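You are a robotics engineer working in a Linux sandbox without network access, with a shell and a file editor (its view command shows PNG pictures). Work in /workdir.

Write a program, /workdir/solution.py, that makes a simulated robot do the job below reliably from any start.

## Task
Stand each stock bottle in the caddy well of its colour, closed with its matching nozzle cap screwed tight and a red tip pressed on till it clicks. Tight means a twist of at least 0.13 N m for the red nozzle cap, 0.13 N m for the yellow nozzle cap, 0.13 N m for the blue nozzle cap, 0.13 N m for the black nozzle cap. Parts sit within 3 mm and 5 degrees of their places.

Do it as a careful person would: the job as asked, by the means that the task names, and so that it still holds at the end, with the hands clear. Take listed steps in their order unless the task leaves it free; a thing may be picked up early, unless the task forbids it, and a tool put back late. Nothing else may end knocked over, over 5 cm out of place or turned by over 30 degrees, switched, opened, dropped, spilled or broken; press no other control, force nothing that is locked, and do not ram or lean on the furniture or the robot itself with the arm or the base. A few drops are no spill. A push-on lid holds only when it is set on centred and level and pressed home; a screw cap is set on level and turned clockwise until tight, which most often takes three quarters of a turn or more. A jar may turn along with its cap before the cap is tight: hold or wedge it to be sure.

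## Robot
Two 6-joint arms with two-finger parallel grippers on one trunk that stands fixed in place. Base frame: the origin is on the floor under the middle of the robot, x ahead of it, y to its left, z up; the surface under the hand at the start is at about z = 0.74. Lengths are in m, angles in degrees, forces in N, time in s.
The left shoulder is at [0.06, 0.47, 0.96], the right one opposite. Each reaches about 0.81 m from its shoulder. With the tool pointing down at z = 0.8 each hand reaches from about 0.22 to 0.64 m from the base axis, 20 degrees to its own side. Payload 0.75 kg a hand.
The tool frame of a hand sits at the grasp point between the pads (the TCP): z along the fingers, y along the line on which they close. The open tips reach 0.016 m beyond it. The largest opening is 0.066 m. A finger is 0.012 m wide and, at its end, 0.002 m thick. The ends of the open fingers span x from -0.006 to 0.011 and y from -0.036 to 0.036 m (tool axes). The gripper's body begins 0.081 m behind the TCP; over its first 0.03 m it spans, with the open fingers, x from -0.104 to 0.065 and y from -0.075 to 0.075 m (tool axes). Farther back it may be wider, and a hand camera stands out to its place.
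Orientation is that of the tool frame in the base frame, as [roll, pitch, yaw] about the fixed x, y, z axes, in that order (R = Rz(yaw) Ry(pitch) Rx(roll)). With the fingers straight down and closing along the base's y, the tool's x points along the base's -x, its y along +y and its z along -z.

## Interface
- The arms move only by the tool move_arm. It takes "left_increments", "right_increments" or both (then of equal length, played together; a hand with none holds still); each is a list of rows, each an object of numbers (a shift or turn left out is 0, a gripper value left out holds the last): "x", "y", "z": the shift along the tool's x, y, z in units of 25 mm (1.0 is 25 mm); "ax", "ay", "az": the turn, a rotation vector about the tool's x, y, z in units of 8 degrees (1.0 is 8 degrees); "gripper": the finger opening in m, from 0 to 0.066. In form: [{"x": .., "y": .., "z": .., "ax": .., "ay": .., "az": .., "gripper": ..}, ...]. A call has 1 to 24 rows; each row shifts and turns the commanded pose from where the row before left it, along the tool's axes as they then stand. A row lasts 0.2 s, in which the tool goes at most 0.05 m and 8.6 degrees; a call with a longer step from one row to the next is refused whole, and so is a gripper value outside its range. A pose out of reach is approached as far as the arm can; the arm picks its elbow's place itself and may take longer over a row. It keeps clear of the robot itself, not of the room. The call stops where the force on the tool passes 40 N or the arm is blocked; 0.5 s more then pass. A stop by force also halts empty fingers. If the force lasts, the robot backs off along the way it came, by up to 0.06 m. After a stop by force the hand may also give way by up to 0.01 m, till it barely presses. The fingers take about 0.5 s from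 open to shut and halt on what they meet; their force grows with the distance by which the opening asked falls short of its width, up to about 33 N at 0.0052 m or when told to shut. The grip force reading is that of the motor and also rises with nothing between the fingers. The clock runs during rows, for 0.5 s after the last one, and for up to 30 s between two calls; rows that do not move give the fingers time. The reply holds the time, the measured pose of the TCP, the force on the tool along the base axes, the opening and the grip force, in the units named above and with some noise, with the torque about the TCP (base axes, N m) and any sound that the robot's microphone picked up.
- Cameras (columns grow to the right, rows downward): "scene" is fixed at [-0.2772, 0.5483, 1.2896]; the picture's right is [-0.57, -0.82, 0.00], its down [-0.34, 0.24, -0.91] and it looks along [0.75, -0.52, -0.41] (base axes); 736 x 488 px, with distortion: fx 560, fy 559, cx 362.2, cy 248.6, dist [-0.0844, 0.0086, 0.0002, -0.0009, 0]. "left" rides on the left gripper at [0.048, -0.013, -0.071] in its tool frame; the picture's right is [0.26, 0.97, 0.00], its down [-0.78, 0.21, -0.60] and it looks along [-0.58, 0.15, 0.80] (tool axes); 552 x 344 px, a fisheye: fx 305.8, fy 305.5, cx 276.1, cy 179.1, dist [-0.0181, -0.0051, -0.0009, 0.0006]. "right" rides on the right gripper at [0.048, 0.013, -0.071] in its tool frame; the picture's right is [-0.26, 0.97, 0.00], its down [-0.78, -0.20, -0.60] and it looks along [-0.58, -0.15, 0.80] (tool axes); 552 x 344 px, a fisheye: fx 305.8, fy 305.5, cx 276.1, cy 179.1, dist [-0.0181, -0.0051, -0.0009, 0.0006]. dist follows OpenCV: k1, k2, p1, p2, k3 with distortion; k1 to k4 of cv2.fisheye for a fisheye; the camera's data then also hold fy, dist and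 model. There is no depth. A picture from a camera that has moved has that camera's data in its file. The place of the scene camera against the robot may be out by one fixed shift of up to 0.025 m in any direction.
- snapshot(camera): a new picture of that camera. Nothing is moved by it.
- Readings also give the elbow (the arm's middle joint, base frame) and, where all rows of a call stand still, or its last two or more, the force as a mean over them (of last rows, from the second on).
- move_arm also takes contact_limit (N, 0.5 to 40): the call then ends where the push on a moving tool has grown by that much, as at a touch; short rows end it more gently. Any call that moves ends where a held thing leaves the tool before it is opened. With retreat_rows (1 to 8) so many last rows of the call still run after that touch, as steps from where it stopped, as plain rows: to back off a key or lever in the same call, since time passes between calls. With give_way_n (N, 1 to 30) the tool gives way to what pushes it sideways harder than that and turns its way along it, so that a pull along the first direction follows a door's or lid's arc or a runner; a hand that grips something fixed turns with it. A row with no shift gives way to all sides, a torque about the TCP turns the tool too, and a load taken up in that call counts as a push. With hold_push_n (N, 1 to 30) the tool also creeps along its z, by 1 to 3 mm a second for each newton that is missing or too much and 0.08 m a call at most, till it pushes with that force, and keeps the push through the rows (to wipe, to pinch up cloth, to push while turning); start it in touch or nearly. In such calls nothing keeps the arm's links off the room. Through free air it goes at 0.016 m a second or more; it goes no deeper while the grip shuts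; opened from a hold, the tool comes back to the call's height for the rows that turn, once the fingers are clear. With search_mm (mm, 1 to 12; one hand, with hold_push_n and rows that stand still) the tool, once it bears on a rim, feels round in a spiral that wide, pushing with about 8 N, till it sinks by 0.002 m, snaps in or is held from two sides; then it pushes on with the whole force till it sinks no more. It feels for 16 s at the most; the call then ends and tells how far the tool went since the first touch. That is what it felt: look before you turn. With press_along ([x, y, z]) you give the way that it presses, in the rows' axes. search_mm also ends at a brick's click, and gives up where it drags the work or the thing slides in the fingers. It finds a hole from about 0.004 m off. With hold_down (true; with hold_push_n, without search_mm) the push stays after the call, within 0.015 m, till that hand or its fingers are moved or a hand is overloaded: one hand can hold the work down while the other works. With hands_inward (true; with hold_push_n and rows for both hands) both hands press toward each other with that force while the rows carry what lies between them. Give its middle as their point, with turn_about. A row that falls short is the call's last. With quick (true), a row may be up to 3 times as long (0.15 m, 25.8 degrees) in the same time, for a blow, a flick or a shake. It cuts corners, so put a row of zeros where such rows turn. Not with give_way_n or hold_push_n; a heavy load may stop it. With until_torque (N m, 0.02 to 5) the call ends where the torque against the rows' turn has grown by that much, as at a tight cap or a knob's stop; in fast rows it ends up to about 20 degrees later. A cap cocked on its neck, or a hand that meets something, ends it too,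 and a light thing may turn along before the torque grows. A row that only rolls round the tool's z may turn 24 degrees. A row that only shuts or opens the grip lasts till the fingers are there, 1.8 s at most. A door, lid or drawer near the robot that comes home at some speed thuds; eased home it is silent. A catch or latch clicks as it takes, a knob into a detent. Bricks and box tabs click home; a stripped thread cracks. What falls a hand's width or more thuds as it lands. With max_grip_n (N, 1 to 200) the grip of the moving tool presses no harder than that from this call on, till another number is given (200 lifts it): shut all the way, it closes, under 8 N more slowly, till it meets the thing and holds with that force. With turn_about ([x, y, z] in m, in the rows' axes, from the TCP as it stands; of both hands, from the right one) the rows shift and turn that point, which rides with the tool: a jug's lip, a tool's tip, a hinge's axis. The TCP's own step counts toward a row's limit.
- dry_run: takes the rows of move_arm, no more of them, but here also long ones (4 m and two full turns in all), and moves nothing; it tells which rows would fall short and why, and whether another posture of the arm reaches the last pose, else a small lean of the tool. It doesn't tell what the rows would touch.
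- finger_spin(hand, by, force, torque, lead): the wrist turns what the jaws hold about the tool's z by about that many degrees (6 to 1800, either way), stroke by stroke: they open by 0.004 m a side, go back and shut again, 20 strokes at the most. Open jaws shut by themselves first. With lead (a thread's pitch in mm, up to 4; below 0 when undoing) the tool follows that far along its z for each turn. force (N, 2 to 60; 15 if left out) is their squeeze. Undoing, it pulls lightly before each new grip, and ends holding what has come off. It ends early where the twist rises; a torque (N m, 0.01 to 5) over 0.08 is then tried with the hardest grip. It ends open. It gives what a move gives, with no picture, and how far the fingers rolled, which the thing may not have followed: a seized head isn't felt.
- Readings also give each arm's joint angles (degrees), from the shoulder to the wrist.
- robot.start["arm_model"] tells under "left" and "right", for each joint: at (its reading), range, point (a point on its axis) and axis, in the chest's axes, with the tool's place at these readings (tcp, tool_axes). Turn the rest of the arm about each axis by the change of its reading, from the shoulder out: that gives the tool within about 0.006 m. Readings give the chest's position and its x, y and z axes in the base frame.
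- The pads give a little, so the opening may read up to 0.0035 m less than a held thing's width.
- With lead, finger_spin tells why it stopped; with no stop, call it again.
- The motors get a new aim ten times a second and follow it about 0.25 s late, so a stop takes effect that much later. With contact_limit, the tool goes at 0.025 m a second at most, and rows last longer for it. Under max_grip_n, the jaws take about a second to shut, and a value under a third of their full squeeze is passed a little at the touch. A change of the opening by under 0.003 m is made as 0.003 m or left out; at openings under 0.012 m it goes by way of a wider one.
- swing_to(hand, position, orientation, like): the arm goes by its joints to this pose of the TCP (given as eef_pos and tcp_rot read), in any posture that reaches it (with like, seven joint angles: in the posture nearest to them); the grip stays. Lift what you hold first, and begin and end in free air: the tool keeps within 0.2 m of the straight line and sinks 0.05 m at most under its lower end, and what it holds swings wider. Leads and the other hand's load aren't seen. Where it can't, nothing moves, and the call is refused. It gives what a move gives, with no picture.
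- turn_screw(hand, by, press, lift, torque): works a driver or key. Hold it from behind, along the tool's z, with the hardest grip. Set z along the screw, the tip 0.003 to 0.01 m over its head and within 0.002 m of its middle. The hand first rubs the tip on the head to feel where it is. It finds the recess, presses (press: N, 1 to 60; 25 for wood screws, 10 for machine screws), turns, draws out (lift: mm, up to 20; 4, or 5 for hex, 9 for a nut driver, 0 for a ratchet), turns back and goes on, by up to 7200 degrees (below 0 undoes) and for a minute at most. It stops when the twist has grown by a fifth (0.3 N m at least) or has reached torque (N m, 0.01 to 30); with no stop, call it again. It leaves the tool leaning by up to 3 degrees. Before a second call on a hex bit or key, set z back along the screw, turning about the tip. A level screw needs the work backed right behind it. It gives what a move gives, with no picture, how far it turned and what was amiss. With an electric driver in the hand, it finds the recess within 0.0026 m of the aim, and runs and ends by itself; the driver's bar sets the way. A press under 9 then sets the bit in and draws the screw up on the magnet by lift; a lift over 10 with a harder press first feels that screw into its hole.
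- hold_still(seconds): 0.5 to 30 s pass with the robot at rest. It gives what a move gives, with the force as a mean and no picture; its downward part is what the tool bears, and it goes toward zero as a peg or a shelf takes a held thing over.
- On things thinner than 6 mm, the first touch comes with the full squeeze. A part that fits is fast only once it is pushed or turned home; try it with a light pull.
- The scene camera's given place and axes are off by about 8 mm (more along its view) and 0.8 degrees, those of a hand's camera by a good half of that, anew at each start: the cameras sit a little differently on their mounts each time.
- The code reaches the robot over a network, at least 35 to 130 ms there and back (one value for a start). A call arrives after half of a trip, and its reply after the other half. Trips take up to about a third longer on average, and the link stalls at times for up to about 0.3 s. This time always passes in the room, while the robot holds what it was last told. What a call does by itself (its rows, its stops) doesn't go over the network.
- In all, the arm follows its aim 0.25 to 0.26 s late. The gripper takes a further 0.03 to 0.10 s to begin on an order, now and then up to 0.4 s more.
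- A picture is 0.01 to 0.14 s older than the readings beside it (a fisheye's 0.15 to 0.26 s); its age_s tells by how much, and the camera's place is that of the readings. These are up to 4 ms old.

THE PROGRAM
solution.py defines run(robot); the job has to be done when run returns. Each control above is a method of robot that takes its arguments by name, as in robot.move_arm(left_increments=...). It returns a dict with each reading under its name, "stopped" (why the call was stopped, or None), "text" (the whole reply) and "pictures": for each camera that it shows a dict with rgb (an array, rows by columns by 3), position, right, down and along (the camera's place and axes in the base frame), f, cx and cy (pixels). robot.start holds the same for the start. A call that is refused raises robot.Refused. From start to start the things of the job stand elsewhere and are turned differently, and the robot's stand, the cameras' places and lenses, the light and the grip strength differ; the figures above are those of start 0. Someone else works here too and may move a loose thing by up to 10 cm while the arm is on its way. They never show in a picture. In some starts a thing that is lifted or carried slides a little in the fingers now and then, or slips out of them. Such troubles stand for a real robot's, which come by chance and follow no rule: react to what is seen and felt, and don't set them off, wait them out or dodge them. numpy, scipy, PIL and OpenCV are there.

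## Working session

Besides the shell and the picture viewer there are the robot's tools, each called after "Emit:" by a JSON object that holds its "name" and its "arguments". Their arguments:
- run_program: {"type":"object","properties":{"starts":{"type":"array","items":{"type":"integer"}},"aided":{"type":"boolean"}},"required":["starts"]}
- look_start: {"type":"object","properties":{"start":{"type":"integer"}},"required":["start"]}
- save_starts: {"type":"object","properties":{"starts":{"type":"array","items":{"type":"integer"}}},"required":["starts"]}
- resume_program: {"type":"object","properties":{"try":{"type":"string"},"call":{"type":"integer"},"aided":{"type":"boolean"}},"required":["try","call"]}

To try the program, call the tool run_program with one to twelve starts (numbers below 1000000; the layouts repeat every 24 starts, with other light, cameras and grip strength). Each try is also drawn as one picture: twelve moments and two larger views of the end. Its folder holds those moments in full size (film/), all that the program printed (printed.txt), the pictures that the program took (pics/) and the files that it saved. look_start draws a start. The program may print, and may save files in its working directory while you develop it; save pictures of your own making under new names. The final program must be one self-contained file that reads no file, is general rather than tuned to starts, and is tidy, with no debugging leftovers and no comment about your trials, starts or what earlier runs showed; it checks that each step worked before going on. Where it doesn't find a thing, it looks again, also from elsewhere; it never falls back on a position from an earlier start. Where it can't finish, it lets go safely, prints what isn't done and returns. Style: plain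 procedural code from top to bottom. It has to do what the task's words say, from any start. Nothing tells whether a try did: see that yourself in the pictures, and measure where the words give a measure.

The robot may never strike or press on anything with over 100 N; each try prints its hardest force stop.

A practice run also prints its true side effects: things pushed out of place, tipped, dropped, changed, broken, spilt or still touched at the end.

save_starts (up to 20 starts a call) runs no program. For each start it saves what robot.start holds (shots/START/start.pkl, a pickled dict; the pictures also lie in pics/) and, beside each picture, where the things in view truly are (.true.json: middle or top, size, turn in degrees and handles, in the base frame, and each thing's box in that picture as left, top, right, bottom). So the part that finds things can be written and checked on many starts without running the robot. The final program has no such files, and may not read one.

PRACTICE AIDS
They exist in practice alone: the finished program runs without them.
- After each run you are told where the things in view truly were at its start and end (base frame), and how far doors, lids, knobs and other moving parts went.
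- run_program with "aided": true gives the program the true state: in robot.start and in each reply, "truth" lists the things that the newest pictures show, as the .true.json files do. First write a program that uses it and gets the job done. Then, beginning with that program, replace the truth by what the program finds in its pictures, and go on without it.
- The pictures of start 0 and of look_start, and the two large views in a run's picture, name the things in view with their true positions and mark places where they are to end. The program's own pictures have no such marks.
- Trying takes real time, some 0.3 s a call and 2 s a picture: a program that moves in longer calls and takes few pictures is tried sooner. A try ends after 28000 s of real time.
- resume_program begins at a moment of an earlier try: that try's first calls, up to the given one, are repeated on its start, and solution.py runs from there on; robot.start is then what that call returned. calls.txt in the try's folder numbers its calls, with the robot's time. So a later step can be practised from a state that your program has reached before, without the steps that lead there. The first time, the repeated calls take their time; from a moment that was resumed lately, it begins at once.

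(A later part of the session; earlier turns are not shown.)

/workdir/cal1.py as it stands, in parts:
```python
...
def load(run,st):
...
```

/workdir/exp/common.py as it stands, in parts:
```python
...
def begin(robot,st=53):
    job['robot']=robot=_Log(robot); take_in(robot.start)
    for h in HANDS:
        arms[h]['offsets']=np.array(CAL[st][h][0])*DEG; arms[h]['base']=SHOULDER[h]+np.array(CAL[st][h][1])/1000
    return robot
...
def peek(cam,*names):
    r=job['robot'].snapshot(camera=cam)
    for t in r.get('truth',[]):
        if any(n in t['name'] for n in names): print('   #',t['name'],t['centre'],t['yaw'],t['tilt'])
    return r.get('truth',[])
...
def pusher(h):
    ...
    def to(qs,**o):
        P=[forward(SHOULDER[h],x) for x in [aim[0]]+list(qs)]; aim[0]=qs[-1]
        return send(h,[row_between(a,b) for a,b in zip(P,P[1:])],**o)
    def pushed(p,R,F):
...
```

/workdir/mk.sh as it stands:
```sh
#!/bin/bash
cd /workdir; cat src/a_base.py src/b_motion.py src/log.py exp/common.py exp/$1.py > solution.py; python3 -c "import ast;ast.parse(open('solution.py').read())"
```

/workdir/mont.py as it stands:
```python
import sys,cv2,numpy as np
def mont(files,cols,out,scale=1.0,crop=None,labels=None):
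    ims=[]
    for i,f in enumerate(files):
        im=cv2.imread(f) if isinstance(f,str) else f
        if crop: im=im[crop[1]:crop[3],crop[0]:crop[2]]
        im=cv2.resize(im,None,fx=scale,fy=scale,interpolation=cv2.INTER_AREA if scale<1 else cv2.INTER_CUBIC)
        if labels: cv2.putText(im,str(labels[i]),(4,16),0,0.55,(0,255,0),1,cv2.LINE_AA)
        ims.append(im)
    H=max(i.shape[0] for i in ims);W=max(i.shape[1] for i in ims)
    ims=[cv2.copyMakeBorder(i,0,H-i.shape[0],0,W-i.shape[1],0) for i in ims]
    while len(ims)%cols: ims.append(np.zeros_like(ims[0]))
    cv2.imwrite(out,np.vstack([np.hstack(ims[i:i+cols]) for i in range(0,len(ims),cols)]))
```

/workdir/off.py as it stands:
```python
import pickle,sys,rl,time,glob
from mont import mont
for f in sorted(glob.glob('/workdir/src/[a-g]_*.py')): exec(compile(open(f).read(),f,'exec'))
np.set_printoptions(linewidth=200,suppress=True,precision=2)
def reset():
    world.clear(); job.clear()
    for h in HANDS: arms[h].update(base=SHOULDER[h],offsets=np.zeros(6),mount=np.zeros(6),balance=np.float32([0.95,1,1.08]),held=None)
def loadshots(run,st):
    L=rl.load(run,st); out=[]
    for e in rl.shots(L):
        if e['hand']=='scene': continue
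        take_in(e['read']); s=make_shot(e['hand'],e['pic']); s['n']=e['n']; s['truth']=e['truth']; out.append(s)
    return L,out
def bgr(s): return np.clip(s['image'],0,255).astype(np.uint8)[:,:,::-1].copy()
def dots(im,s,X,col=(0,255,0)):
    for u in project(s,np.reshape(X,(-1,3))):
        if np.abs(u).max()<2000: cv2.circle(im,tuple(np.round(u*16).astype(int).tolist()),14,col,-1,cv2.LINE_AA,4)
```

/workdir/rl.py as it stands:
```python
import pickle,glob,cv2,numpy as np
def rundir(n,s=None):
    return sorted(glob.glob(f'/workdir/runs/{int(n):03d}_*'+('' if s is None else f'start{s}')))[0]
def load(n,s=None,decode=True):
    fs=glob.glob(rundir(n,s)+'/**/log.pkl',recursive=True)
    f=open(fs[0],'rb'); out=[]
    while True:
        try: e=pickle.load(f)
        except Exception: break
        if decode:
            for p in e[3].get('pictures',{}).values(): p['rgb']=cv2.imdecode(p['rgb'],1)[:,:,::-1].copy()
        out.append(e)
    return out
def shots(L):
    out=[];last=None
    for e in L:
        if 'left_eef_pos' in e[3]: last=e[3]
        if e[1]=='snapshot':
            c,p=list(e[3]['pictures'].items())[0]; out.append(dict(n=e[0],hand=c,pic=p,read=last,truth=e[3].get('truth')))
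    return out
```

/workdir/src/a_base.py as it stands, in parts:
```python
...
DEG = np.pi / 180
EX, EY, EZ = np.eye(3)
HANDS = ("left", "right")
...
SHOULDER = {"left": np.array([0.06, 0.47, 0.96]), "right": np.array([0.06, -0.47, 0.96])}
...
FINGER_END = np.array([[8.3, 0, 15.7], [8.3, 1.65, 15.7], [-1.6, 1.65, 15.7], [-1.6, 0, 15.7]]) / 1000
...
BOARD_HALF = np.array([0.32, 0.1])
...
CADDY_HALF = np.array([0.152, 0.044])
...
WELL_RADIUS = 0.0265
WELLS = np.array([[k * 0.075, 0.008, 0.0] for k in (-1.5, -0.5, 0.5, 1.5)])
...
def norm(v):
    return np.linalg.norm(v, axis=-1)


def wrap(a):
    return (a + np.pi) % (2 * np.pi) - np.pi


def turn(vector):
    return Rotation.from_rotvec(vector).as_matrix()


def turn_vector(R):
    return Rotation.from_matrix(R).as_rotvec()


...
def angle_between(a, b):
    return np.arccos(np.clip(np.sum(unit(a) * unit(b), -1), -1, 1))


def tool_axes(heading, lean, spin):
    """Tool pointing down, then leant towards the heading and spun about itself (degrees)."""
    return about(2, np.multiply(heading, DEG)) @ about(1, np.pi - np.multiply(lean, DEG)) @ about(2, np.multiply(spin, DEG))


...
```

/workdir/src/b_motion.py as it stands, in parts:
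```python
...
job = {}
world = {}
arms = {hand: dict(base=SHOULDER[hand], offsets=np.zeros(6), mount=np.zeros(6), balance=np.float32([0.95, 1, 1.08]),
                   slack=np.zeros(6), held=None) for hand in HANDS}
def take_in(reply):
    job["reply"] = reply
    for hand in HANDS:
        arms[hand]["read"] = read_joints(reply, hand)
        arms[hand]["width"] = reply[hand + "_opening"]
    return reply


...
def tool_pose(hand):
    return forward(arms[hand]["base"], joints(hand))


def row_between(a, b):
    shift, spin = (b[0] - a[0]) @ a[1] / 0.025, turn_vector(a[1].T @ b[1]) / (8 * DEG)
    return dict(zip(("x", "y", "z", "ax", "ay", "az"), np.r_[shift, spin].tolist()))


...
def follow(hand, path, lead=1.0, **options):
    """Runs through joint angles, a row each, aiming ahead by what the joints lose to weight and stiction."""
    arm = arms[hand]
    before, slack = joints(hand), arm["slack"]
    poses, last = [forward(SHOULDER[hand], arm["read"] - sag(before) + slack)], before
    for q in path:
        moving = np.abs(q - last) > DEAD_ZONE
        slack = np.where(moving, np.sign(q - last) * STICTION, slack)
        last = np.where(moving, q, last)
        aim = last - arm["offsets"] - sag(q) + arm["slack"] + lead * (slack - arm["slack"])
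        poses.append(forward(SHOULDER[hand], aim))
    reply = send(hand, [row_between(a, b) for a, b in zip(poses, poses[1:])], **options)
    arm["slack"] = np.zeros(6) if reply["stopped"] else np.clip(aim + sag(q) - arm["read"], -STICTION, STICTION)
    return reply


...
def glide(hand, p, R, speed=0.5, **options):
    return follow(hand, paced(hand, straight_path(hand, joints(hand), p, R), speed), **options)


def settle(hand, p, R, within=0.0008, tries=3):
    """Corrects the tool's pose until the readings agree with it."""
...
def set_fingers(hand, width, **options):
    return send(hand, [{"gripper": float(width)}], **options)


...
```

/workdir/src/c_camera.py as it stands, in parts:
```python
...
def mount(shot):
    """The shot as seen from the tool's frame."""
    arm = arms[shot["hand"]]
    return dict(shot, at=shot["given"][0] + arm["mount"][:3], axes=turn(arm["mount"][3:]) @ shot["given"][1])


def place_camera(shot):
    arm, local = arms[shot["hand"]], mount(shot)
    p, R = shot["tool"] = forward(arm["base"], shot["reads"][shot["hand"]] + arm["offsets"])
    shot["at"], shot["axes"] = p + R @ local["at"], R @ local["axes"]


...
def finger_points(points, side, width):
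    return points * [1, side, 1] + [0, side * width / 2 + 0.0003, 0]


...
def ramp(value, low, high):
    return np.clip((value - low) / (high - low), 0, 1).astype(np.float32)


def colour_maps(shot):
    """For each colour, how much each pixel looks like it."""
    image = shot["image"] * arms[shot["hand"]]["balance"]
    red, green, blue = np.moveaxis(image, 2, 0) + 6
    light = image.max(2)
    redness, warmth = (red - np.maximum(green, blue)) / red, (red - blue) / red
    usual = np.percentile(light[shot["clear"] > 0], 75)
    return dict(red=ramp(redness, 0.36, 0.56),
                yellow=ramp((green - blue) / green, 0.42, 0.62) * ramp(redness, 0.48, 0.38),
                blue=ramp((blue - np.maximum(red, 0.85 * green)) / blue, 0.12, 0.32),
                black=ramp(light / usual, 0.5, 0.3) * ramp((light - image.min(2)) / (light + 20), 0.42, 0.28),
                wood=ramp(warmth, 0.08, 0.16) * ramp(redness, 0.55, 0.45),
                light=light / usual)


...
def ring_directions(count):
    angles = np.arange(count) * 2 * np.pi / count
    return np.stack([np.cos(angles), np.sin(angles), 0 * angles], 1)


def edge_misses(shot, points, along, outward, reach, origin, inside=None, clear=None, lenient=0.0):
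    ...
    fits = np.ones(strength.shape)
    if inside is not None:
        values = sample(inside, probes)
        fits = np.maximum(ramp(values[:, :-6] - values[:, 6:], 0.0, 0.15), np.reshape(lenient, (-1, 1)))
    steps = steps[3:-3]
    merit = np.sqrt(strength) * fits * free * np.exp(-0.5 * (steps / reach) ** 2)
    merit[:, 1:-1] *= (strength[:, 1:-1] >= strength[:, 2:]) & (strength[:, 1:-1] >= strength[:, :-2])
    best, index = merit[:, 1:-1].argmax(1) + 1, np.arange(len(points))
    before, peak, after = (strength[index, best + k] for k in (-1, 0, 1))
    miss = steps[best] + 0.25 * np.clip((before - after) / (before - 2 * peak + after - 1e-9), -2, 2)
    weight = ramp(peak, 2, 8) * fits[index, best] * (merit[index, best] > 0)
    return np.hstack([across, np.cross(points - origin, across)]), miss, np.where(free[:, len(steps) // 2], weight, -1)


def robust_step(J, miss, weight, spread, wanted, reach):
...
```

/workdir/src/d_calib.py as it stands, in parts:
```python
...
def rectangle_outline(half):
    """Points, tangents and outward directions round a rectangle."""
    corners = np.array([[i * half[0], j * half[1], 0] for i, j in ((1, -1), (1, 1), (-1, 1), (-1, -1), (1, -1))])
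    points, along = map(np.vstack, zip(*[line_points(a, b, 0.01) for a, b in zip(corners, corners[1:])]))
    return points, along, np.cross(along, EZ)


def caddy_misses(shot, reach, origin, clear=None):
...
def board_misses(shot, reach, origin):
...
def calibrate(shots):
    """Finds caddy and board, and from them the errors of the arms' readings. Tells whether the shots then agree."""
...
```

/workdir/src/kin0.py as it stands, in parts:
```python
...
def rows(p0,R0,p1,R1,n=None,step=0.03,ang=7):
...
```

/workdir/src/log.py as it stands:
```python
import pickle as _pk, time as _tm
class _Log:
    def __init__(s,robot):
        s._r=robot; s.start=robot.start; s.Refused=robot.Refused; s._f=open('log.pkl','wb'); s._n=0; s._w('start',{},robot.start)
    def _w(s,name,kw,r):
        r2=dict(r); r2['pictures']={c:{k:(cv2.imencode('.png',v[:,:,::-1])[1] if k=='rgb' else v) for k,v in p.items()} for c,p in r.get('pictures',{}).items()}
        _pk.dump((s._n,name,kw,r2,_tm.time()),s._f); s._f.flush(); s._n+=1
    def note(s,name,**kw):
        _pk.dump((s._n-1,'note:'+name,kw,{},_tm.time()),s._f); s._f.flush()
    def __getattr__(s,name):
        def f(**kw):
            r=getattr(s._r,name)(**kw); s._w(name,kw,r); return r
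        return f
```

View /workdir/v/a.png

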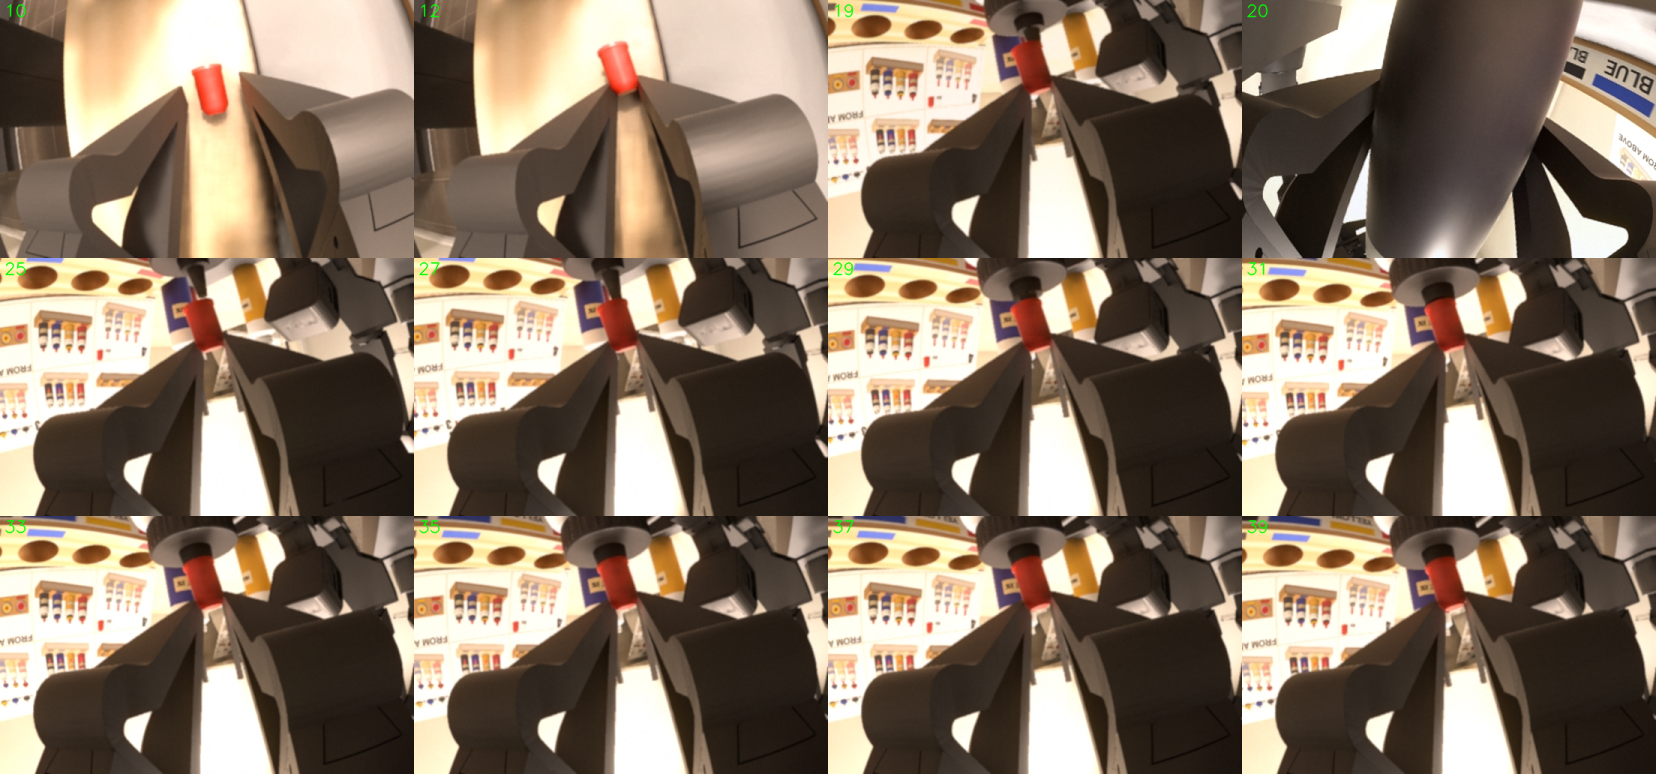

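```bash
cd /workdir
python3 - <<'E'
from off import *
L,S=loadshots(13,53)
W=pickle.load(open('/tmp/cal53.pkl','rb'))[0]
for h in HANDS: arms[h].update(offsets=W[h][:6],base=SHOULDER[h]+W[h][12:15],mount=W[h][6:12].copy())
ims=[]
for s in S:
    if s['hand']!='right': continue
    place_camera(s); p,R=s['tool']
    t=min([t for t in s['truth'] if 'tip' in t['name']],key=lambda t:norm(t['centre']-p))
    print(s['n'],t['centre'],t['tilt'],(t['centre']-p)@R*1000,s['width'])
    if s['n'] in (10,12,19):
        im=bgr(s); l=mount(s)
        for side in (1,-1): dots(im,l,finger_points(FINGER_END,side,s['width']))
        dots(im,s,np.array(t['centre']),(255,0,0)); ims.append(cv2.resize(im[20:190,200:380],None,fx=3,fy=3,interpolation=cv2.INTER_CUBIC))
cv2.imwrite('v/a.png',np.hstack(ims))
for e in L[1:13]:
    if 'right_eef_pos' in e[3]:
        take_in(e[3]); print(e[0],tool_pose('right')[0]*1000,e[3]['right_contact_force'],e[3]['right_opening'])
print(L[0][3]['arm_model'].keys(), L[32][3]['heard'])
E
```

```text
10 [0.334, -0.12, 0.746] 93 [ 1.96  0.18 13.48] 0.0252
12 [0.336, -0.112, 0.75] 89 [11.03 -0.05 15.59] 0.0105
19 [0.303, -0.03, 0.933] 6 [15.25 -1.31 14.35] 0.0105
25 [0.306, -0.021, 0.94] 6 [14.91 -0.79 14.17] 0.0102
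27 [0.306, -0.02, 0.937] 7 [15.39 -0.56 13.96] 0.0102
29 [0.304, -0.022, 0.927] 7 [15.05 -0.84 13.96] 0.0102
31 [0.303, -0.023, 0.923] 6 [15.37 -0.59 13.98] 0.0102
33 [0.303, -0.024, 0.922] 6 [14.86 -1.   13.88] 0.0102
35 [0.302, -0.024, 0.922] 5 [14.2   0.16 14.15] 0.0102
37 [0.301, -0.025, 0.922] 6 [13.74  1.01 14.09] 0.0102
39 [0.301, -0.026, 0.922] 6 [13.85  0.18 14.24] 0.0102
1 [ 365.47 -150.85  847.19] [0.2, 1.4, 2.0] 0.0255
2 [ 330.02 -148.73  772.79] [0.6, 1.2, 0.9] 0.0255
3 [ 329.61 -150.31  772.9 ] [-1.4, 0.2, -3.5] 0.0255
4 [ 333.91 -147.37  778.17] [-1.5, -0.1, -2.2] 0.0255
5 [ 334.54 -146.86  779.58] [0.0, 0.3, -2.3] 0.0255
6 [ 333.95 -130.76  756.47] [-2.8, -1.8, 1.9] 0.0255
7 [ 334.34 -129.47  755.98] [-5.6, -5.8, 7.0] 0.0252
8 [ 334.56 -129.27  755.99] [-2.7, -6.3, 9.7] 0.0246
9 [ 334.33 -129.37  755.88] [-2.0, -2.7, 10.7] 0.0252
11 [ 336.84 -129.99  756.36] [-1.8, -3.7, 10.1] 0.0105
dict_keys(['left', 'right']) snap
```

View /workdir/v/a.png

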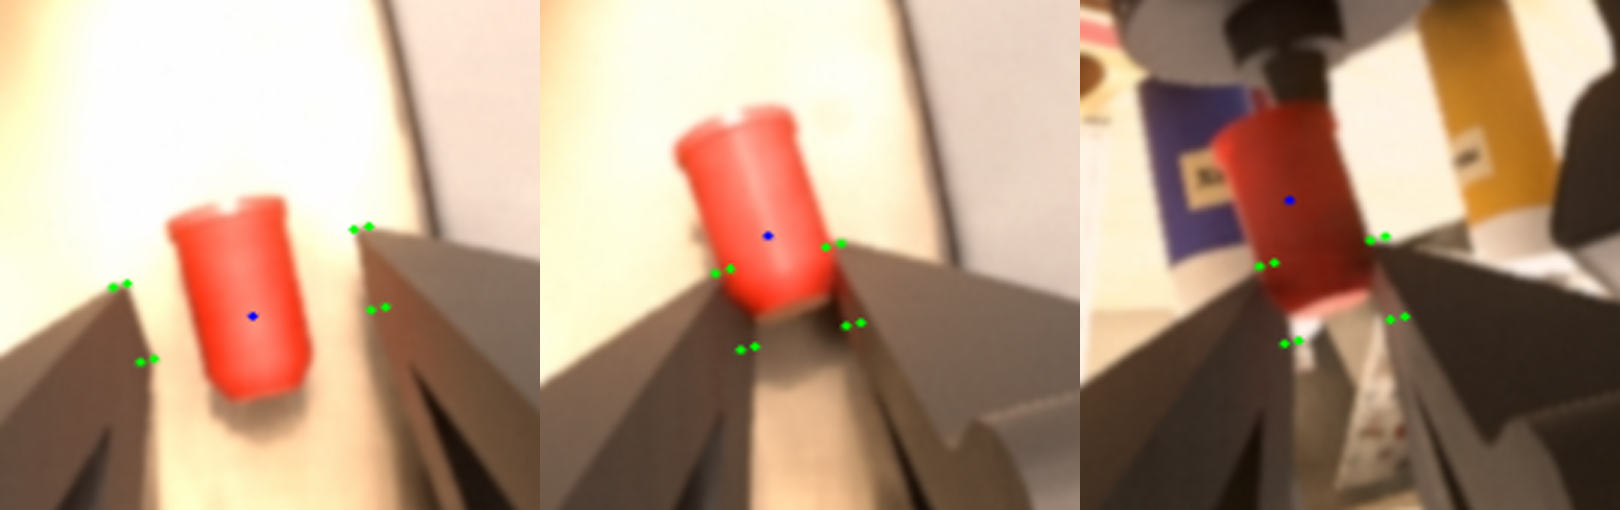

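```bash
cd /workdir && python3 - <<'E'
s=open('src/b_motion.py').read()
s=s.replace('''def row_between(a, b):
    shift, spin = (b[0] - a[0]) @ a[1] / 0.025, turn_vector(a[1].T @ b[1]) / (8 * DEG)
    return dict(zip(("x", "y", "z", "ax", "ay", "az"), np.r_[shift, spin].tolist()))
''','''def rows_through(poses):
    """The rows that lead from pose to pose; a step too long for one row is split."""
    rows = []
    for (p, R), (to, axes) in zip(poses, poses[1:]):
        spin = turn_vector(R.T @ axes)
        count = int(max(norm(to - p) / 0.048, norm(spin) / (8.4 * DEG))) + 1
        for k in range(count):
            shift = (to - p) @ R @ turn(spin * k / count)
            rows.append(dict(zip(("x", "y", "z", "ax", "ay", "az"), (np.r_[shift / 0.025, spin / (8 * DEG)] / count).tolist())))
    return rows
''').replace("[row_between(a, b) for a, b in zip(poses, poses[1:])]","rows_through(poses)")
open('src/b_motion.py','w').write(s)
s=open('exp/common.py').read()
s=s.replace("[row_between(a,b) for a,b in zip(P,P[1:])]","rows_through(P)")
open('exp/common.py','w').write(s)
E
cat > exp/e9.py <<'E'
def run(robot):
    robot=begin(robot); h='right'
    c=np.array([0.3335,-0.1197,0.7463])
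    def tp(tag):
        p,R=tool_pose(h); T=[np.array(t['centre']) for t in peek(h) if 'tip' in t['name']]
        t=min(T,key=lambda t:norm(t-p)); print(tag,np.round((t-p)@R*1000,1),job['reply'][h+'_opening'],job['reply'][h+'_gripper_force'],job['reply'][h+'_contact_force'][2],end=' | '); return t
    for lean,gz,grip,w in ((35,.015,200,.026),(35,.015,10,.02),(20,.014,200,.02),(0,.0135,200,.02),(35,.015,200,.018),(45,.016,200,.02),(-20,.015,200,.02)):
        R=tool_axes(93,lean,180); g=np.array([0.0034 if lean>=0 else 0.003,0.0003,gz]); p=c-R@g
        set_fingers(h,w)
        glide(h,p-R[:,2]*.03,R,0.7); settle(h,p-R[:,2]*.03,R)
        glide(h,p,R,0.25); settle(h,p,R); print('\n',lean,grip,end=' '); tp('at'); set_fingers(h,0,max_grip_n=grip); tp('shut')
        glide(h,p+[0,0,.03],R,0.4); take_in(robot.hold_still(seconds=3)); t=tp('up')
        q=tool_pose(h)[0]; glide(h,q+[0,0,.749-t[2]],R,0.3); set_fingers(h,0.022); glide(h,q,R,0.4); c=tp('left'); c[2]=.7463
E
./mk.sh e9
```

```text
(no output)
```

Emit:
{"name": "resume_program", "arguments": {"try": "012_start53", "call": 119, "aided": true}}

```text
start 53: the program ran to its end; ended at 298 s after 126 calls; force stops 1, the hardest at 40 N; side effects: sb black is still touched; picture: runs/014_start53/film.png
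truly, at the start (base frame, m): bottle caddy middle [0.493, -0.015, 0.773], turned -90.0 degrees; red stock bottle middle [0.549, 0.265, 0.83], turned -10.0 degrees; yellow stock bottle middle [0.415, 0.301, 0.83], turned 61.0 degrees; blue stock bottle middle [0.505, 0.189, 0.83], turned -86.0 degrees; black stock bottle middle [0.371, 0.228, 0.83], turned 90.0 degrees; red nozzle cap middle [0.396, -0.303, 0.766], turned 18.0 degrees; red nozzle tip middle [0.416, 0.111, 0.755], turned 74.0 degrees; yellow nozzle cap middle [0.46, -0.303, 0.766], turned 119.0 degrees; red nozzle tip middle [0.369, 0.004, 0.755], turned -30.0 degrees; blue nozzle cap middle [0.314, -0.257, 0.757], turned 159.0 degrees; red nozzle tip middle [0.366, 0.101, 0.755], turned -65.0 degrees; black nozzle cap middle [0.541, -0.232, 0.766], turned -41.0 degrees; red nozzle tip middle [0.334, -0.12, 0.746], turned 175.0 degrees; grey work board middle [0.455, -0.015, 0.744], turned -90.0 degrees; stock leaflet middle [0.732, 0.041, 0.873], turned -84.0 degrees
truly, at the end (base frame, m): bottle caddy middle [0.493, -0.015, 0.773], turned -90.0 degrees; red stock bottle middle [0.549, 0.265, 0.83], turned -10.0 degrees; yellow stock bottle middle [0.415, 0.301, 0.83], turned 61.0 degrees; blue stock bottle middle [0.505, 0.189, 0.83], turned -86.0 degrees; black stock bottle middle [0.308, -0.002, 0.819], turned 33.0 degrees; red nozzle cap middle [0.396, -0.303, 0.766], turned 18.0 degrees; red nozzle tip middle [0.418, 0.111, 0.755], turned -6.0 degrees; yellow nozzle cap middle [0.46, -0.303, 0.766], turned 119.0 degrees; red nozzle tip middle [0.37, 0.006, 0.755], turned 50.0 degrees; blue nozzle cap middle [0.318, -0.25, 0.757], turned 158.0 degrees; red nozzle tip middle [0.368,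 0.102, 0.755], turned 16.0 degrees; black nozzle cap middle [0.297, 0.044, 0.893], turned 21.0 degrees; red nozzle tip middle [0.346, -0.063, 0.746], turned 162.0 degrees; grey work board middle [0.455, -0.015, 0.744], turned -90.0 degrees; stock leaflet middle [0.732, 0.041, 0.873], turned -84.0 degrees

 35 200 at [ 3.   1.3 14.8] 0.0255 0.0 1.5 | shut [ 3.6  0.9 13.9] 0.0111 25.5 2.2 | up [ 3.6  0.6 13.5] 0.0111 24.9 -3.6 | left [-14.1   0.8  38.8] 0.0222 0.1 -2.8 | 
 35 10 at [ 4.1  1.3 15.7] 0.0192 0.1 -2.9 | shut [ 4.3  0.2 16.1] 0.0114 10.5 1.2 | up [ 4.2  0.2 15.6] 0.0114 10.8 -3.5 | left [-10.3   1.9  39.4] 0.0225 0.1 -3.8 | 
 20 200 at [ 3.5 -0.4 13.8] 0.0195 0.1 -2.1 | shut [ 4.6  0.8 12.3] 0.0117 25.1 0.3 | up [ 4.6  0.4 11.8] 0.0117 25.1 -2.5 | left [-5.8 -0.7 40.9] 0.0216 0.1 -3.5 | 
 0 200 at [ 3.3 -0.5 13.6] 0.0216 0.1 -1.5 | shut [ 2.8  0.6 12.6] 0.0117 25.0 0.4 | up [ 3.   0.9 13.2] 0.0117 24.6 -2.0 | left [ 9.4  1.8 41.7] 0.0219 0.1 -1.7 | 
 35 200 at [ 2.5  1.2 14.8] 0.0177 0.0 -4.3 | shut [ 3.5  0.7 12.9] 0.0111 25.1 0.4 | up [ 3.3  0.9 12.9] 0.0111 24.8 -2.6 | left [-13.2  -1.6  38.4] 0.0222 0.1 -3.5 | 
 45 200 at [ 0.1 -3.2 20.3] 0.0192 0.1 7.5 | shut [33.3 11.2 54.1] 0.0 18.9 2.5 | up [19.  18.5 69.3] 0.0 18.5 -4.3 | left [18.1 18.5 70.4] 0.0219 0.1 1.6 | 
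 -20 200 at [ 18.  -21.7  50.1] 0.0186 0.0 15.4 | shut [ 10.3 -13.6  45.6] 0.0 17.1 10.0 | up [ 10.5 -13.7  45.5] 0.0 16.9 10.5 | left [ 13.2 -17.7  44.2] 0.021 0.1 7.6 |
```

```bash
cd /workdir
python3 - <<'E'
s=open('src/c_camera.py').read()
s=s.replace("wood=ramp(warmth, 0.08, 0.16) * ramp(redness, 0.55, 0.45),","wood=np.maximum(ramp(warmth, 0.08, 0.16) * ramp(redness, 0.55, 0.45), ramp(shot[\"image\"][..., 1], 225, 245)),")
open('src/c_camera.py','w').write(s)
E
cat > t3.py <<'E'
from off import *
import json
def truthof(S,name):
    for s in S:
        for t in s['truth'] or []:
            if t['name']==name: return t
def trial(st,keep,run=7,verbose=True):
    reset(); L,S=loadshots(run,st); S=[s for s in S if s['width']>.06]
    S=[s for h in HANDS for i,s in enumerate([s for s in S if s['hand']==h]) if i in keep]
    t0=time.process_time(); ok=calibrate(S); dt=time.process_time()-t0
    if 'caddy' not in world: print(st,'no caddy'); return S
    c,b=truthof(S,'bottle caddy'),truthof(S,'grey work board'); p,R=world['caddy']; pb,Rb=world['board']
    print(st,ok,np.round(job['agreement'],2),'%.1fs'%dt,'caddy',(p-R[:,2]*.024-c['centre'])*1000,'%.1f %.1f'%(wrap(np.arctan2(R[1,0],R[0,0])-c['yaw']*DEG)/DEG,angle_between(R[:,2],EZ)/DEG-c['tilt']),'board',(pb-b['centre'])[:2]*1000,'%.1f'%(np.arctan2(Rb[1,0],Rb[0,0])/DEG-b['yaw']),arms['left']['balance'],arms['right']['balance'])
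    return S
if __name__=='__main__':
    keep=eval(sys.argv[1])
    for st in map(int,sys.argv[2:]): trial(st,keep)
E
python3 t3.py "[0,1,2,3,5,6,7,8,9,10,11]" 48 49 50 51 52 53 & python3 t3.py "[0,1,2,3,5,6,7,8,9,10,11]" 54 55 56 57 58 59; wait
```

```text
54 True [0.93 0.94] 2.7s caddy [2.48 3.34 2.52] 0.2 -0.7 board [2.24 1.73] 0.3 [0.95 1.   1.07] [0.98 1.   1.02]
55 True [0.95 0.97] 3.4s caddy [ 0.44 -1.46  0.91] -0.2 0.1 board [ 0.21 -1.78] -0.2 [0.96 1.   1.05] [0.94 1.   1.08]
56 True [0.92 0.94] 2.5s caddy [-4.18 -6.42  1.27] -1.4 0.2 board [-3.99 -6.09] -0.9 [1.   1.   1.01] [1.01 1.   1.01]
57 True [0.96 0.96] 2.6s caddy [-5.59 -5.48  0.68] -0.9 0.1 board [-5.76 -4.52] -0.6 [1.   1.   1.03] [1.02 1.   1.02]
58 True [0.96 0.98] 2.4s caddy [0.59 2.07 0.88] 0.3 0.1 board [0.36 1.33] 0.3 [0.92 1.   1.08] [0.92 1.   1.08]
59 True [0.95 0.97] 2.6s caddy [-0.74 -2.94  1.22] -0.2 0.2 board [-1.08 -2.98] -0.3 [0.95 1.   1.02] [0.97 1.   1.02]
48 True [0.94 0.98] 2.8s caddy [0.97 3.28 0.95] 0.2 0.0 board [0.86 2.96] 0.2 [0.91 1.   1.1 ] [0.98 1.   1.05]
49 True [0.92 0.99] 3.6s caddy [ 2.11 -1.5   1.04] -0.5 0.2 board [ 1.41 -2.18] 0.0 [0.99 1.   1.06] [0.93 1.   1.09]
50 True [0.93 0.71] 3.0s caddy [2.57 2.33 1.13] 0.4 0.1 board [2.26 1.66] 0.4 [0.95 1.   1.08] [0.99 1.   1.05]
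51 True [0.96 0.96] 2.7s caddy [-0.97 -3.78  1.35] -0.6 0.4 board [-1.21 -3.63] -0.7 [1.05 1.   1.03] [0.93 1.   1.11]
52 True [0.95 0.96] 2.4s caddy [-6.66  4.59  0.99] 0.5 0.1 board [-6.77  3.51] 0.5 [1.01 1.   1.02] [0.98 1.   1.03]
53 True [0.93 0.95] 2.3s caddy [ 2.68 -4.17  1.23] -0.6 0.1 board [ 2.76 -4.1 ] -0.6 [0.94 1.   1.04] [0.89 1.   1.09]
```

```bash
cd /workdir && python3 - <<'E'
import rl,numpy as np
for st in range(48,60):
    L=rl.load(7,st,False); last={}
    for e in L:
        T=e[3].get('truth') or []
        for t in T:
            if 'tip' in t['name']: continue
            c=np.array(t['centre'])
            if t['name'] in last and np.linalg.norm(c-last[t['name']])>0.003: print(st,e[0],t['name'],last[t['name']],c,t['tilt'])
            last[t['name']]=c
E
python3 t3.py "[0,1,2,3,5,6,7,9]" 48 49 50 51 52 53 & python3 t3.py "[0,1,2,3,5,6,7,9]" 54 55 56 57 58 59; wait
```

```text
49 15 black stock bottle [0.308 0.162 0.83 ] [0.305 0.168 0.831] 5
49 18 black stock bottle [0.305 0.168 0.831] [0.24  0.168 0.805] 54
48 True [0.96 0.98] 3.1s caddy [1.5  3.4  0.79] 0.2 0.1 board [1.39 3.38] 0.2 [0.91 1.   1.1 ] [0.98 1.   1.05]
49 True [0.92 0.98] 2.1s caddy [ 2.01 -1.92  1.01] -0.5 0.2 board [ 1.36 -2.31] -0.0 [0.99 1.   1.06] [0.93 1.   1.09]
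50 True [0.94 0.73] 6.8s caddy [2.61 2.63 1.18] 0.4 0.1 board [2.33 2.  ] 0.4 [0.95 1.   1.08] [0.99 1.   1.05]
51 True [0.96 0.95] 2.3s caddy [-1.35 -3.57  1.37] -0.6 0.5 board [-1.52 -2.98] -0.6 [1.05 1.   1.03] [0.93 1.   1.11]
52 True [0.95 0.96] 7.0s caddy [-6.25  4.36  0.92] 0.5 0.1 board [-6.38  3.55] 0.5 [1.01 1.   1.02] [0.98 1.   1.03]
53 True [0.94 0.96] 3.6s caddy [ 2.68 -4.76  1.17] -0.6 0.1 board [ 2.78 -4.35] -0.7 [0.95 1.   1.04] [0.89 1.   1.09]
54 True [0.93 0.94] 3.1s caddy [2.04 3.71 2.6 ] 0.2 -0.7 board [1.85 2.21] 0.3 [0.95 1.   1.07] [0.98 1.   1.02]
55 True [0.95 0.97] 2.1s caddy [ 0.48 -1.77  0.9 ] -0.2 0.1 board [ 0.25 -1.76] -0.3 [0.96 1.   1.05] [0.94 1.   1.08]
56 True [0.91 0.94] 6.6s caddy [-4.42 -6.52  1.24] -1.4 0.1 board [-4.26 -6.23] -0.9 [1.   1.   1.01] [1.01 1.   1.01]
57 True [0.96 0.96] 2.4s caddy [-5.   -5.28  0.54] -0.8 0.1 board [-5.21 -3.94] -0.6 [1.   1.   1.03] [1.02 1.   1.02]
58 True [0.96 0.98] 6.9s caddy [1.12 2.07 0.75] 0.3 0.2 board [0.82 1.52] 0.3 [0.92 1.   1.08] [0.92 1.   1.08]
59 True [0.95 0.97] 3.6s caddy [-0.71 -2.9   1.16] -0.2 0.2 board [-0.99 -2.7 ] -0.3 [0.95 1.   1.01] [0.97 1.   1.02]
```

```bash
cd /workdir && cat > t4.py <<'E'
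from t3 import *
S=trial(int(sys.argv[1]),[0,1,2,3,5,6,7,9]); ims=[]
for h in HANDS: print(arms[h]['offsets']/DEG,(arms[h]['base']-SHOULDER[h])*1000,arms[h]['mount'][:3]*1000,arms[h]['mount'][3:]/DEG)
for s in S:
    J,m,w=caddy_misses(s,3,s['at']); J2,m2,w2=board_misses(s,3,s['at'])
    f=lambda m,w:'%d %.2f %.2f'%((w>.5).sum(),np.median(m[w>.5]),np.median(np.abs(m[w>.5]))) if (w>.5).any() else '-'
    print(s['hand'],s['n'],'wells',f(m[:112],w[:112]),'edge',f(m[112:],w[112:]),'board',f(m2,w2))
    if s['hand']==sys.argv[2]:
        im=bgr(s); p,R=world['caddy']; dots(im,s,p+(np.repeat(WELLS,28,0)+WELL_RADIUS*np.tile(ring_directions(28),(4,1)))@R.T); dots(im,s,p+rectangle_outline(CADDY_HALF)[0]@R.T); p,R=world['board']; dots(im,s,p+rectangle_outline(BOARD_HALF)[0]@R.T,(255,0,0)); ims.append(im)
mont(ims[:6],3,'v/a.png',1)
E
python3 t4.py 50 right
```

```text
50 True [0.94 0.73] 2.1s caddy [2.61 2.63 1.18] 0.4 0.1 board [2.33 2.  ] 0.4 [0.95 1.   1.08] [0.99 1.   1.05]
[ 1.49 -0.   -0.2  -3.5   0.4  -0.91] [0.48 0.86 1.26] [ 0.49 -1.02  3.69] [-0.51 -0.5   0.01]
[-0.23 -0.04 -0.19  1.55 -0.57 -1.4 ] [-0.48 -0.86  2.04] [-5.06  2.62  5.03] [ 0.6   0.   -0.05]
left 5 wells 53 -0.20 0.20 edge 36 -0.01 0.20 board 34 -0.52 0.59
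left 8 wells 87 0.07 0.19 edge 64 -0.05 0.14 board 40 0.36 0.53
left 11 wells 37 0.07 0.24 edge 25 -0.01 0.08 board 58 0.11 0.15
left 14 wells 85 0.10 0.16 edge 62 -0.13 0.18 board 67 0.08 0.21
left 20 wells 20 0.13 0.67 edge 23 0.04 0.22 board 69 0.09 0.17
left 23 wells 103 -0.10 0.11 edge 70 0.13 0.23 board 70 -0.08 0.15
left 26 wells 9 -0.04 0.08 edge 14 -0.20 0.25 board 32 0.00 0.19
left 32 wells 65 -0.09 0.28 edge 42 -0.13 0.17 board 9 -0.00 0.07
right 45 wells 53 -0.55 0.55 edge 29 0.23 0.37 board 24 -0.55 0.55
right 48 wells 83 -0.51 0.51 edge 61 0.11 0.15 board 35 0.03 0.27
right 51 wells 20 -0.14 0.14 edge 18 0.36 0.36 board 27 0.10 0.39
right 54 wells 47 -0.16 0.35 edge 48 0.36 0.36 board 42 -0.82 0.87
right 60 wells 34 -0.47 0.47 edge 28 0.59 0.59 board 72 -0.09 0.47
right 63 wells 109 -0.67 0.67 edge 69 0.39 0.51 board 48 -0.77 0.77
right 66 wells 15 0.06 0.13 edge 15 0.57 0.97 board 42 -0.08 0.20
right 72 wells 70 -0.52 0.52 edge 40 -0.04 0.23 board 8 0.05 0.09
```

View /workdir/v/a.png

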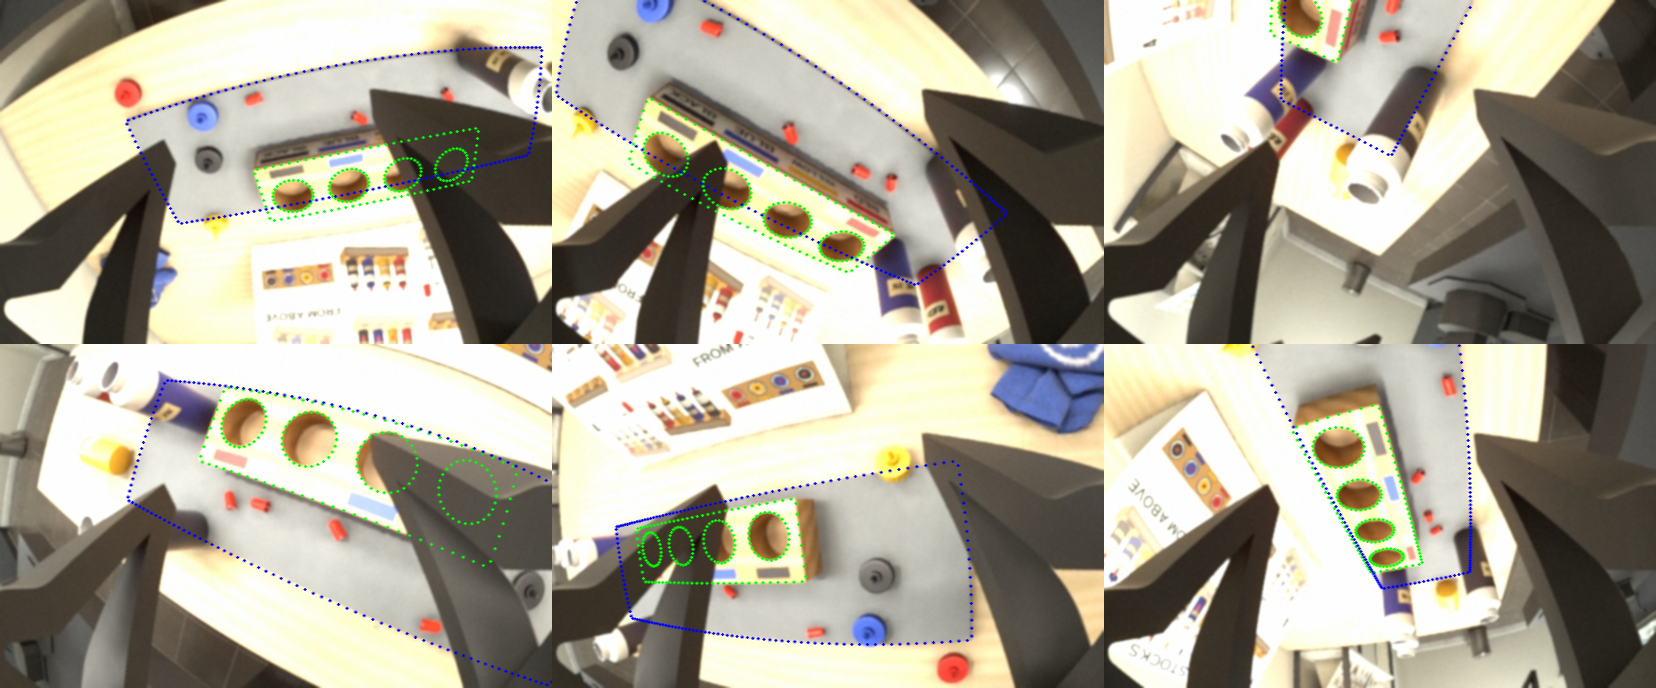

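```bash
cd /workdir && python3 - <<'E'
s=open('src/c_camera.py').read()
s=s.replace('''    before, peak, after = (strength[index, best + k] for k in (-1, 0, 1))
    miss = steps[best] + 0.25 * np.clip((before - after) / (before - 2 * peak + after - 1e-9), -2, 2)
''','''    before, peak, after = (strength[index, best + k] for k in (-1, 0, 1))
    miss = steps[best] + 0.25 * np.clip((before - after) / (before - 2 * peak + after - 1e-9), -2, 2)
    inner, outer = (profile[index, np.clip(best + 3 + k, 0, len(steps) + 5)] + 10 for k in (-4, 4))
    glow = np.sum((inner - outer) ** 3 / (inner + outer), 1) / (np.sum((inner - outer) ** 2, 1) + 1)
    shot["glow"] = glow, np.maximum(inner, outer).max(1) - 10, peak / (norm(inner - outer) + 1)
''')
open('src/c_camera.py','w').write(s)
E
cat > t5.py <<'E'
from t3 import *
for st in map(int,sys.argv[1:]):
  S=trial(st,[0,1,2,3,5,6,7,9])
  for h in HANDS:
    D=[]
    for s in S:
        if s['hand']!=h: continue
        for f in (caddy_misses,board_misses):
            J,m,w=f(s,3,s['at']); D.append(np.c_[m,np.array(s['glow']).T][w>.7])
    m,g,top,sharp=np.vstack(D).T; k=np.abs(m)<1.5
    out=[]
    for lo,hi in ((0,200),(200,245),(245,260)):
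        kk=k&(top>=lo)&(top<hi); out.append('%d: %.2f'%(kk.sum(),np.sum(m[kk]*g[kk])/np.sum(g[kk]**2+1e-9)))
    b=np.sum(m[k]*g[k])/np.sum(g[k]**2)
    print('   ',h,'sharp %.2f'%np.median(sharp),out,'rms %.2f -> %.2f'%(m[k].std(),(m-b*g)[k].std()),'g %.2f'%np.median(np.abs(g)))
E
python3 t5.py 48 49 50 51 > /tmp/o1 & python3 t5.py 53 54 56 59; wait; cat /tmp/o1
```

```text
53 True [0.94 0.96] 2.4s caddy [ 2.68 -4.76  1.17] -0.6 0.1 board [ 2.78 -4.35] -0.7 [0.95 1.   1.04] [0.89 1.   1.09]
    left sharp 0.39 ['39: -0.44', '182: -0.07', '807: -0.04'] rms 0.31 -> 0.31 g 0.24
    right sharp 0.33 ['21: -0.63', '177: 0.53', '844: 0.57'] rms 0.31 -> 0.27 g 0.30
54 True [0.93 0.94] 7.8s caddy [2.04 3.71 2.6 ] 0.2 -0.7 board [1.85 2.21] 0.3 [0.95 1.   1.07] [0.98 1.   1.02]
    left sharp 0.41 ['71: -0.76', '508: 0.01', '432: 0.14'] rms 0.30 -> 0.30 g 0.31
    right sharp 0.39 ['56: -0.56', '222: -0.52', '890: 0.08'] rms 0.28 -> 0.28 g 0.31
56 True [0.91 0.94] 6.1s caddy [-4.42 -6.52  1.24] -1.4 0.1 board [-4.26 -6.23] -0.9 [1.   1.   1.01] [1.01 1.   1.01]
    left sharp 0.40 ['93: 0.09', '299: -0.03', '548: -0.07'] rms 0.35 -> 0.34 g 0.26
    right sharp 0.41 ['353: -0.48', '792: -0.35', '8: -0.91'] rms 0.35 -> 0.33 g 0.31
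59 True [0.95 0.97] 2.3s caddy [-0.71 -2.9   1.16] -0.2 0.2 board [-0.99 -2.7 ] -0.3 [0.95 1.   1.01] [0.97 1.   1.02]
    left sharp 0.42 ['32: 0.10', '502: -0.02', '480: -0.17'] rms 0.31 -> 0.31 g 0.32
    right sharp 0.37 ['39: -0.50', '650: 0.12', '379: 0.23'] rms 0.28 -> 0.27 g 0.35
48 True [0.96 0.98] 2.4s caddy [1.5  3.4  0.79] 0.2 0.1 board [1.39 3.38] 0.2 [0.91 1.   1.1 ] [0.98 1.   1.05]
    left sharp 0.38 ['83: -0.51', '802: -0.02', '181: -0.01'] rms 0.33 -> 0.33 g 0.26
    right sharp 0.38 ['109: -1.11', '598: -0.03', '449: -0.06'] rms 0.26 -> 0.26 g 0.30
49 True [0.92 0.98] 7.7s caddy [ 2.01 -1.92  1.01] -0.5 0.2 board [ 1.36 -2.31] -0.0 [0.99 1.   1.06] [0.93 1.   1.09]
    left sharp 0.40 ['43: -0.62', '154: 0.04', '689: 0.11'] rms 0.32 -> 0.32 g 0.22
    right sharp 0.42 ['42: 0.26', '245: -0.55', '898: -0.41'] rms 0.29 -> 0.27 g 0.26
50 True [0.94 0.73] 6.0s caddy [2.61 2.63 1.18] 0.4 0.1 board [2.33 2.  ] 0.4 [0.95 1.   1.08] [0.99 1.   1.05]
    left sharp 0.41 ['33: -0.72', '110: -0.55', '964: 0.03'] rms 0.34 -> 0.34 g 0.24
    right sharp 0.36 ['6: -0.79', '24: -0.58', '886: 1.05'] rms 0.60 -> 0.52 g 0.32
51 True [0.96 0.95] 2.2s caddy [-1.35 -3.57  1.37] -0.6 0.5 board [-1.52 -2.98] -0.6 [1.05 1.   1.03] [0.93 1.   1.11]
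    left sharp 0.38 ['242: 0.08', '769: -0.01', '71: -0.15'] rms 0.33 -> 0.33 g 0.27
    right sharp 0.40 ['27: -0.34', '114: 0.04', '953: 0.31'] rms 0.30 -> 0.29 g 0.29
```

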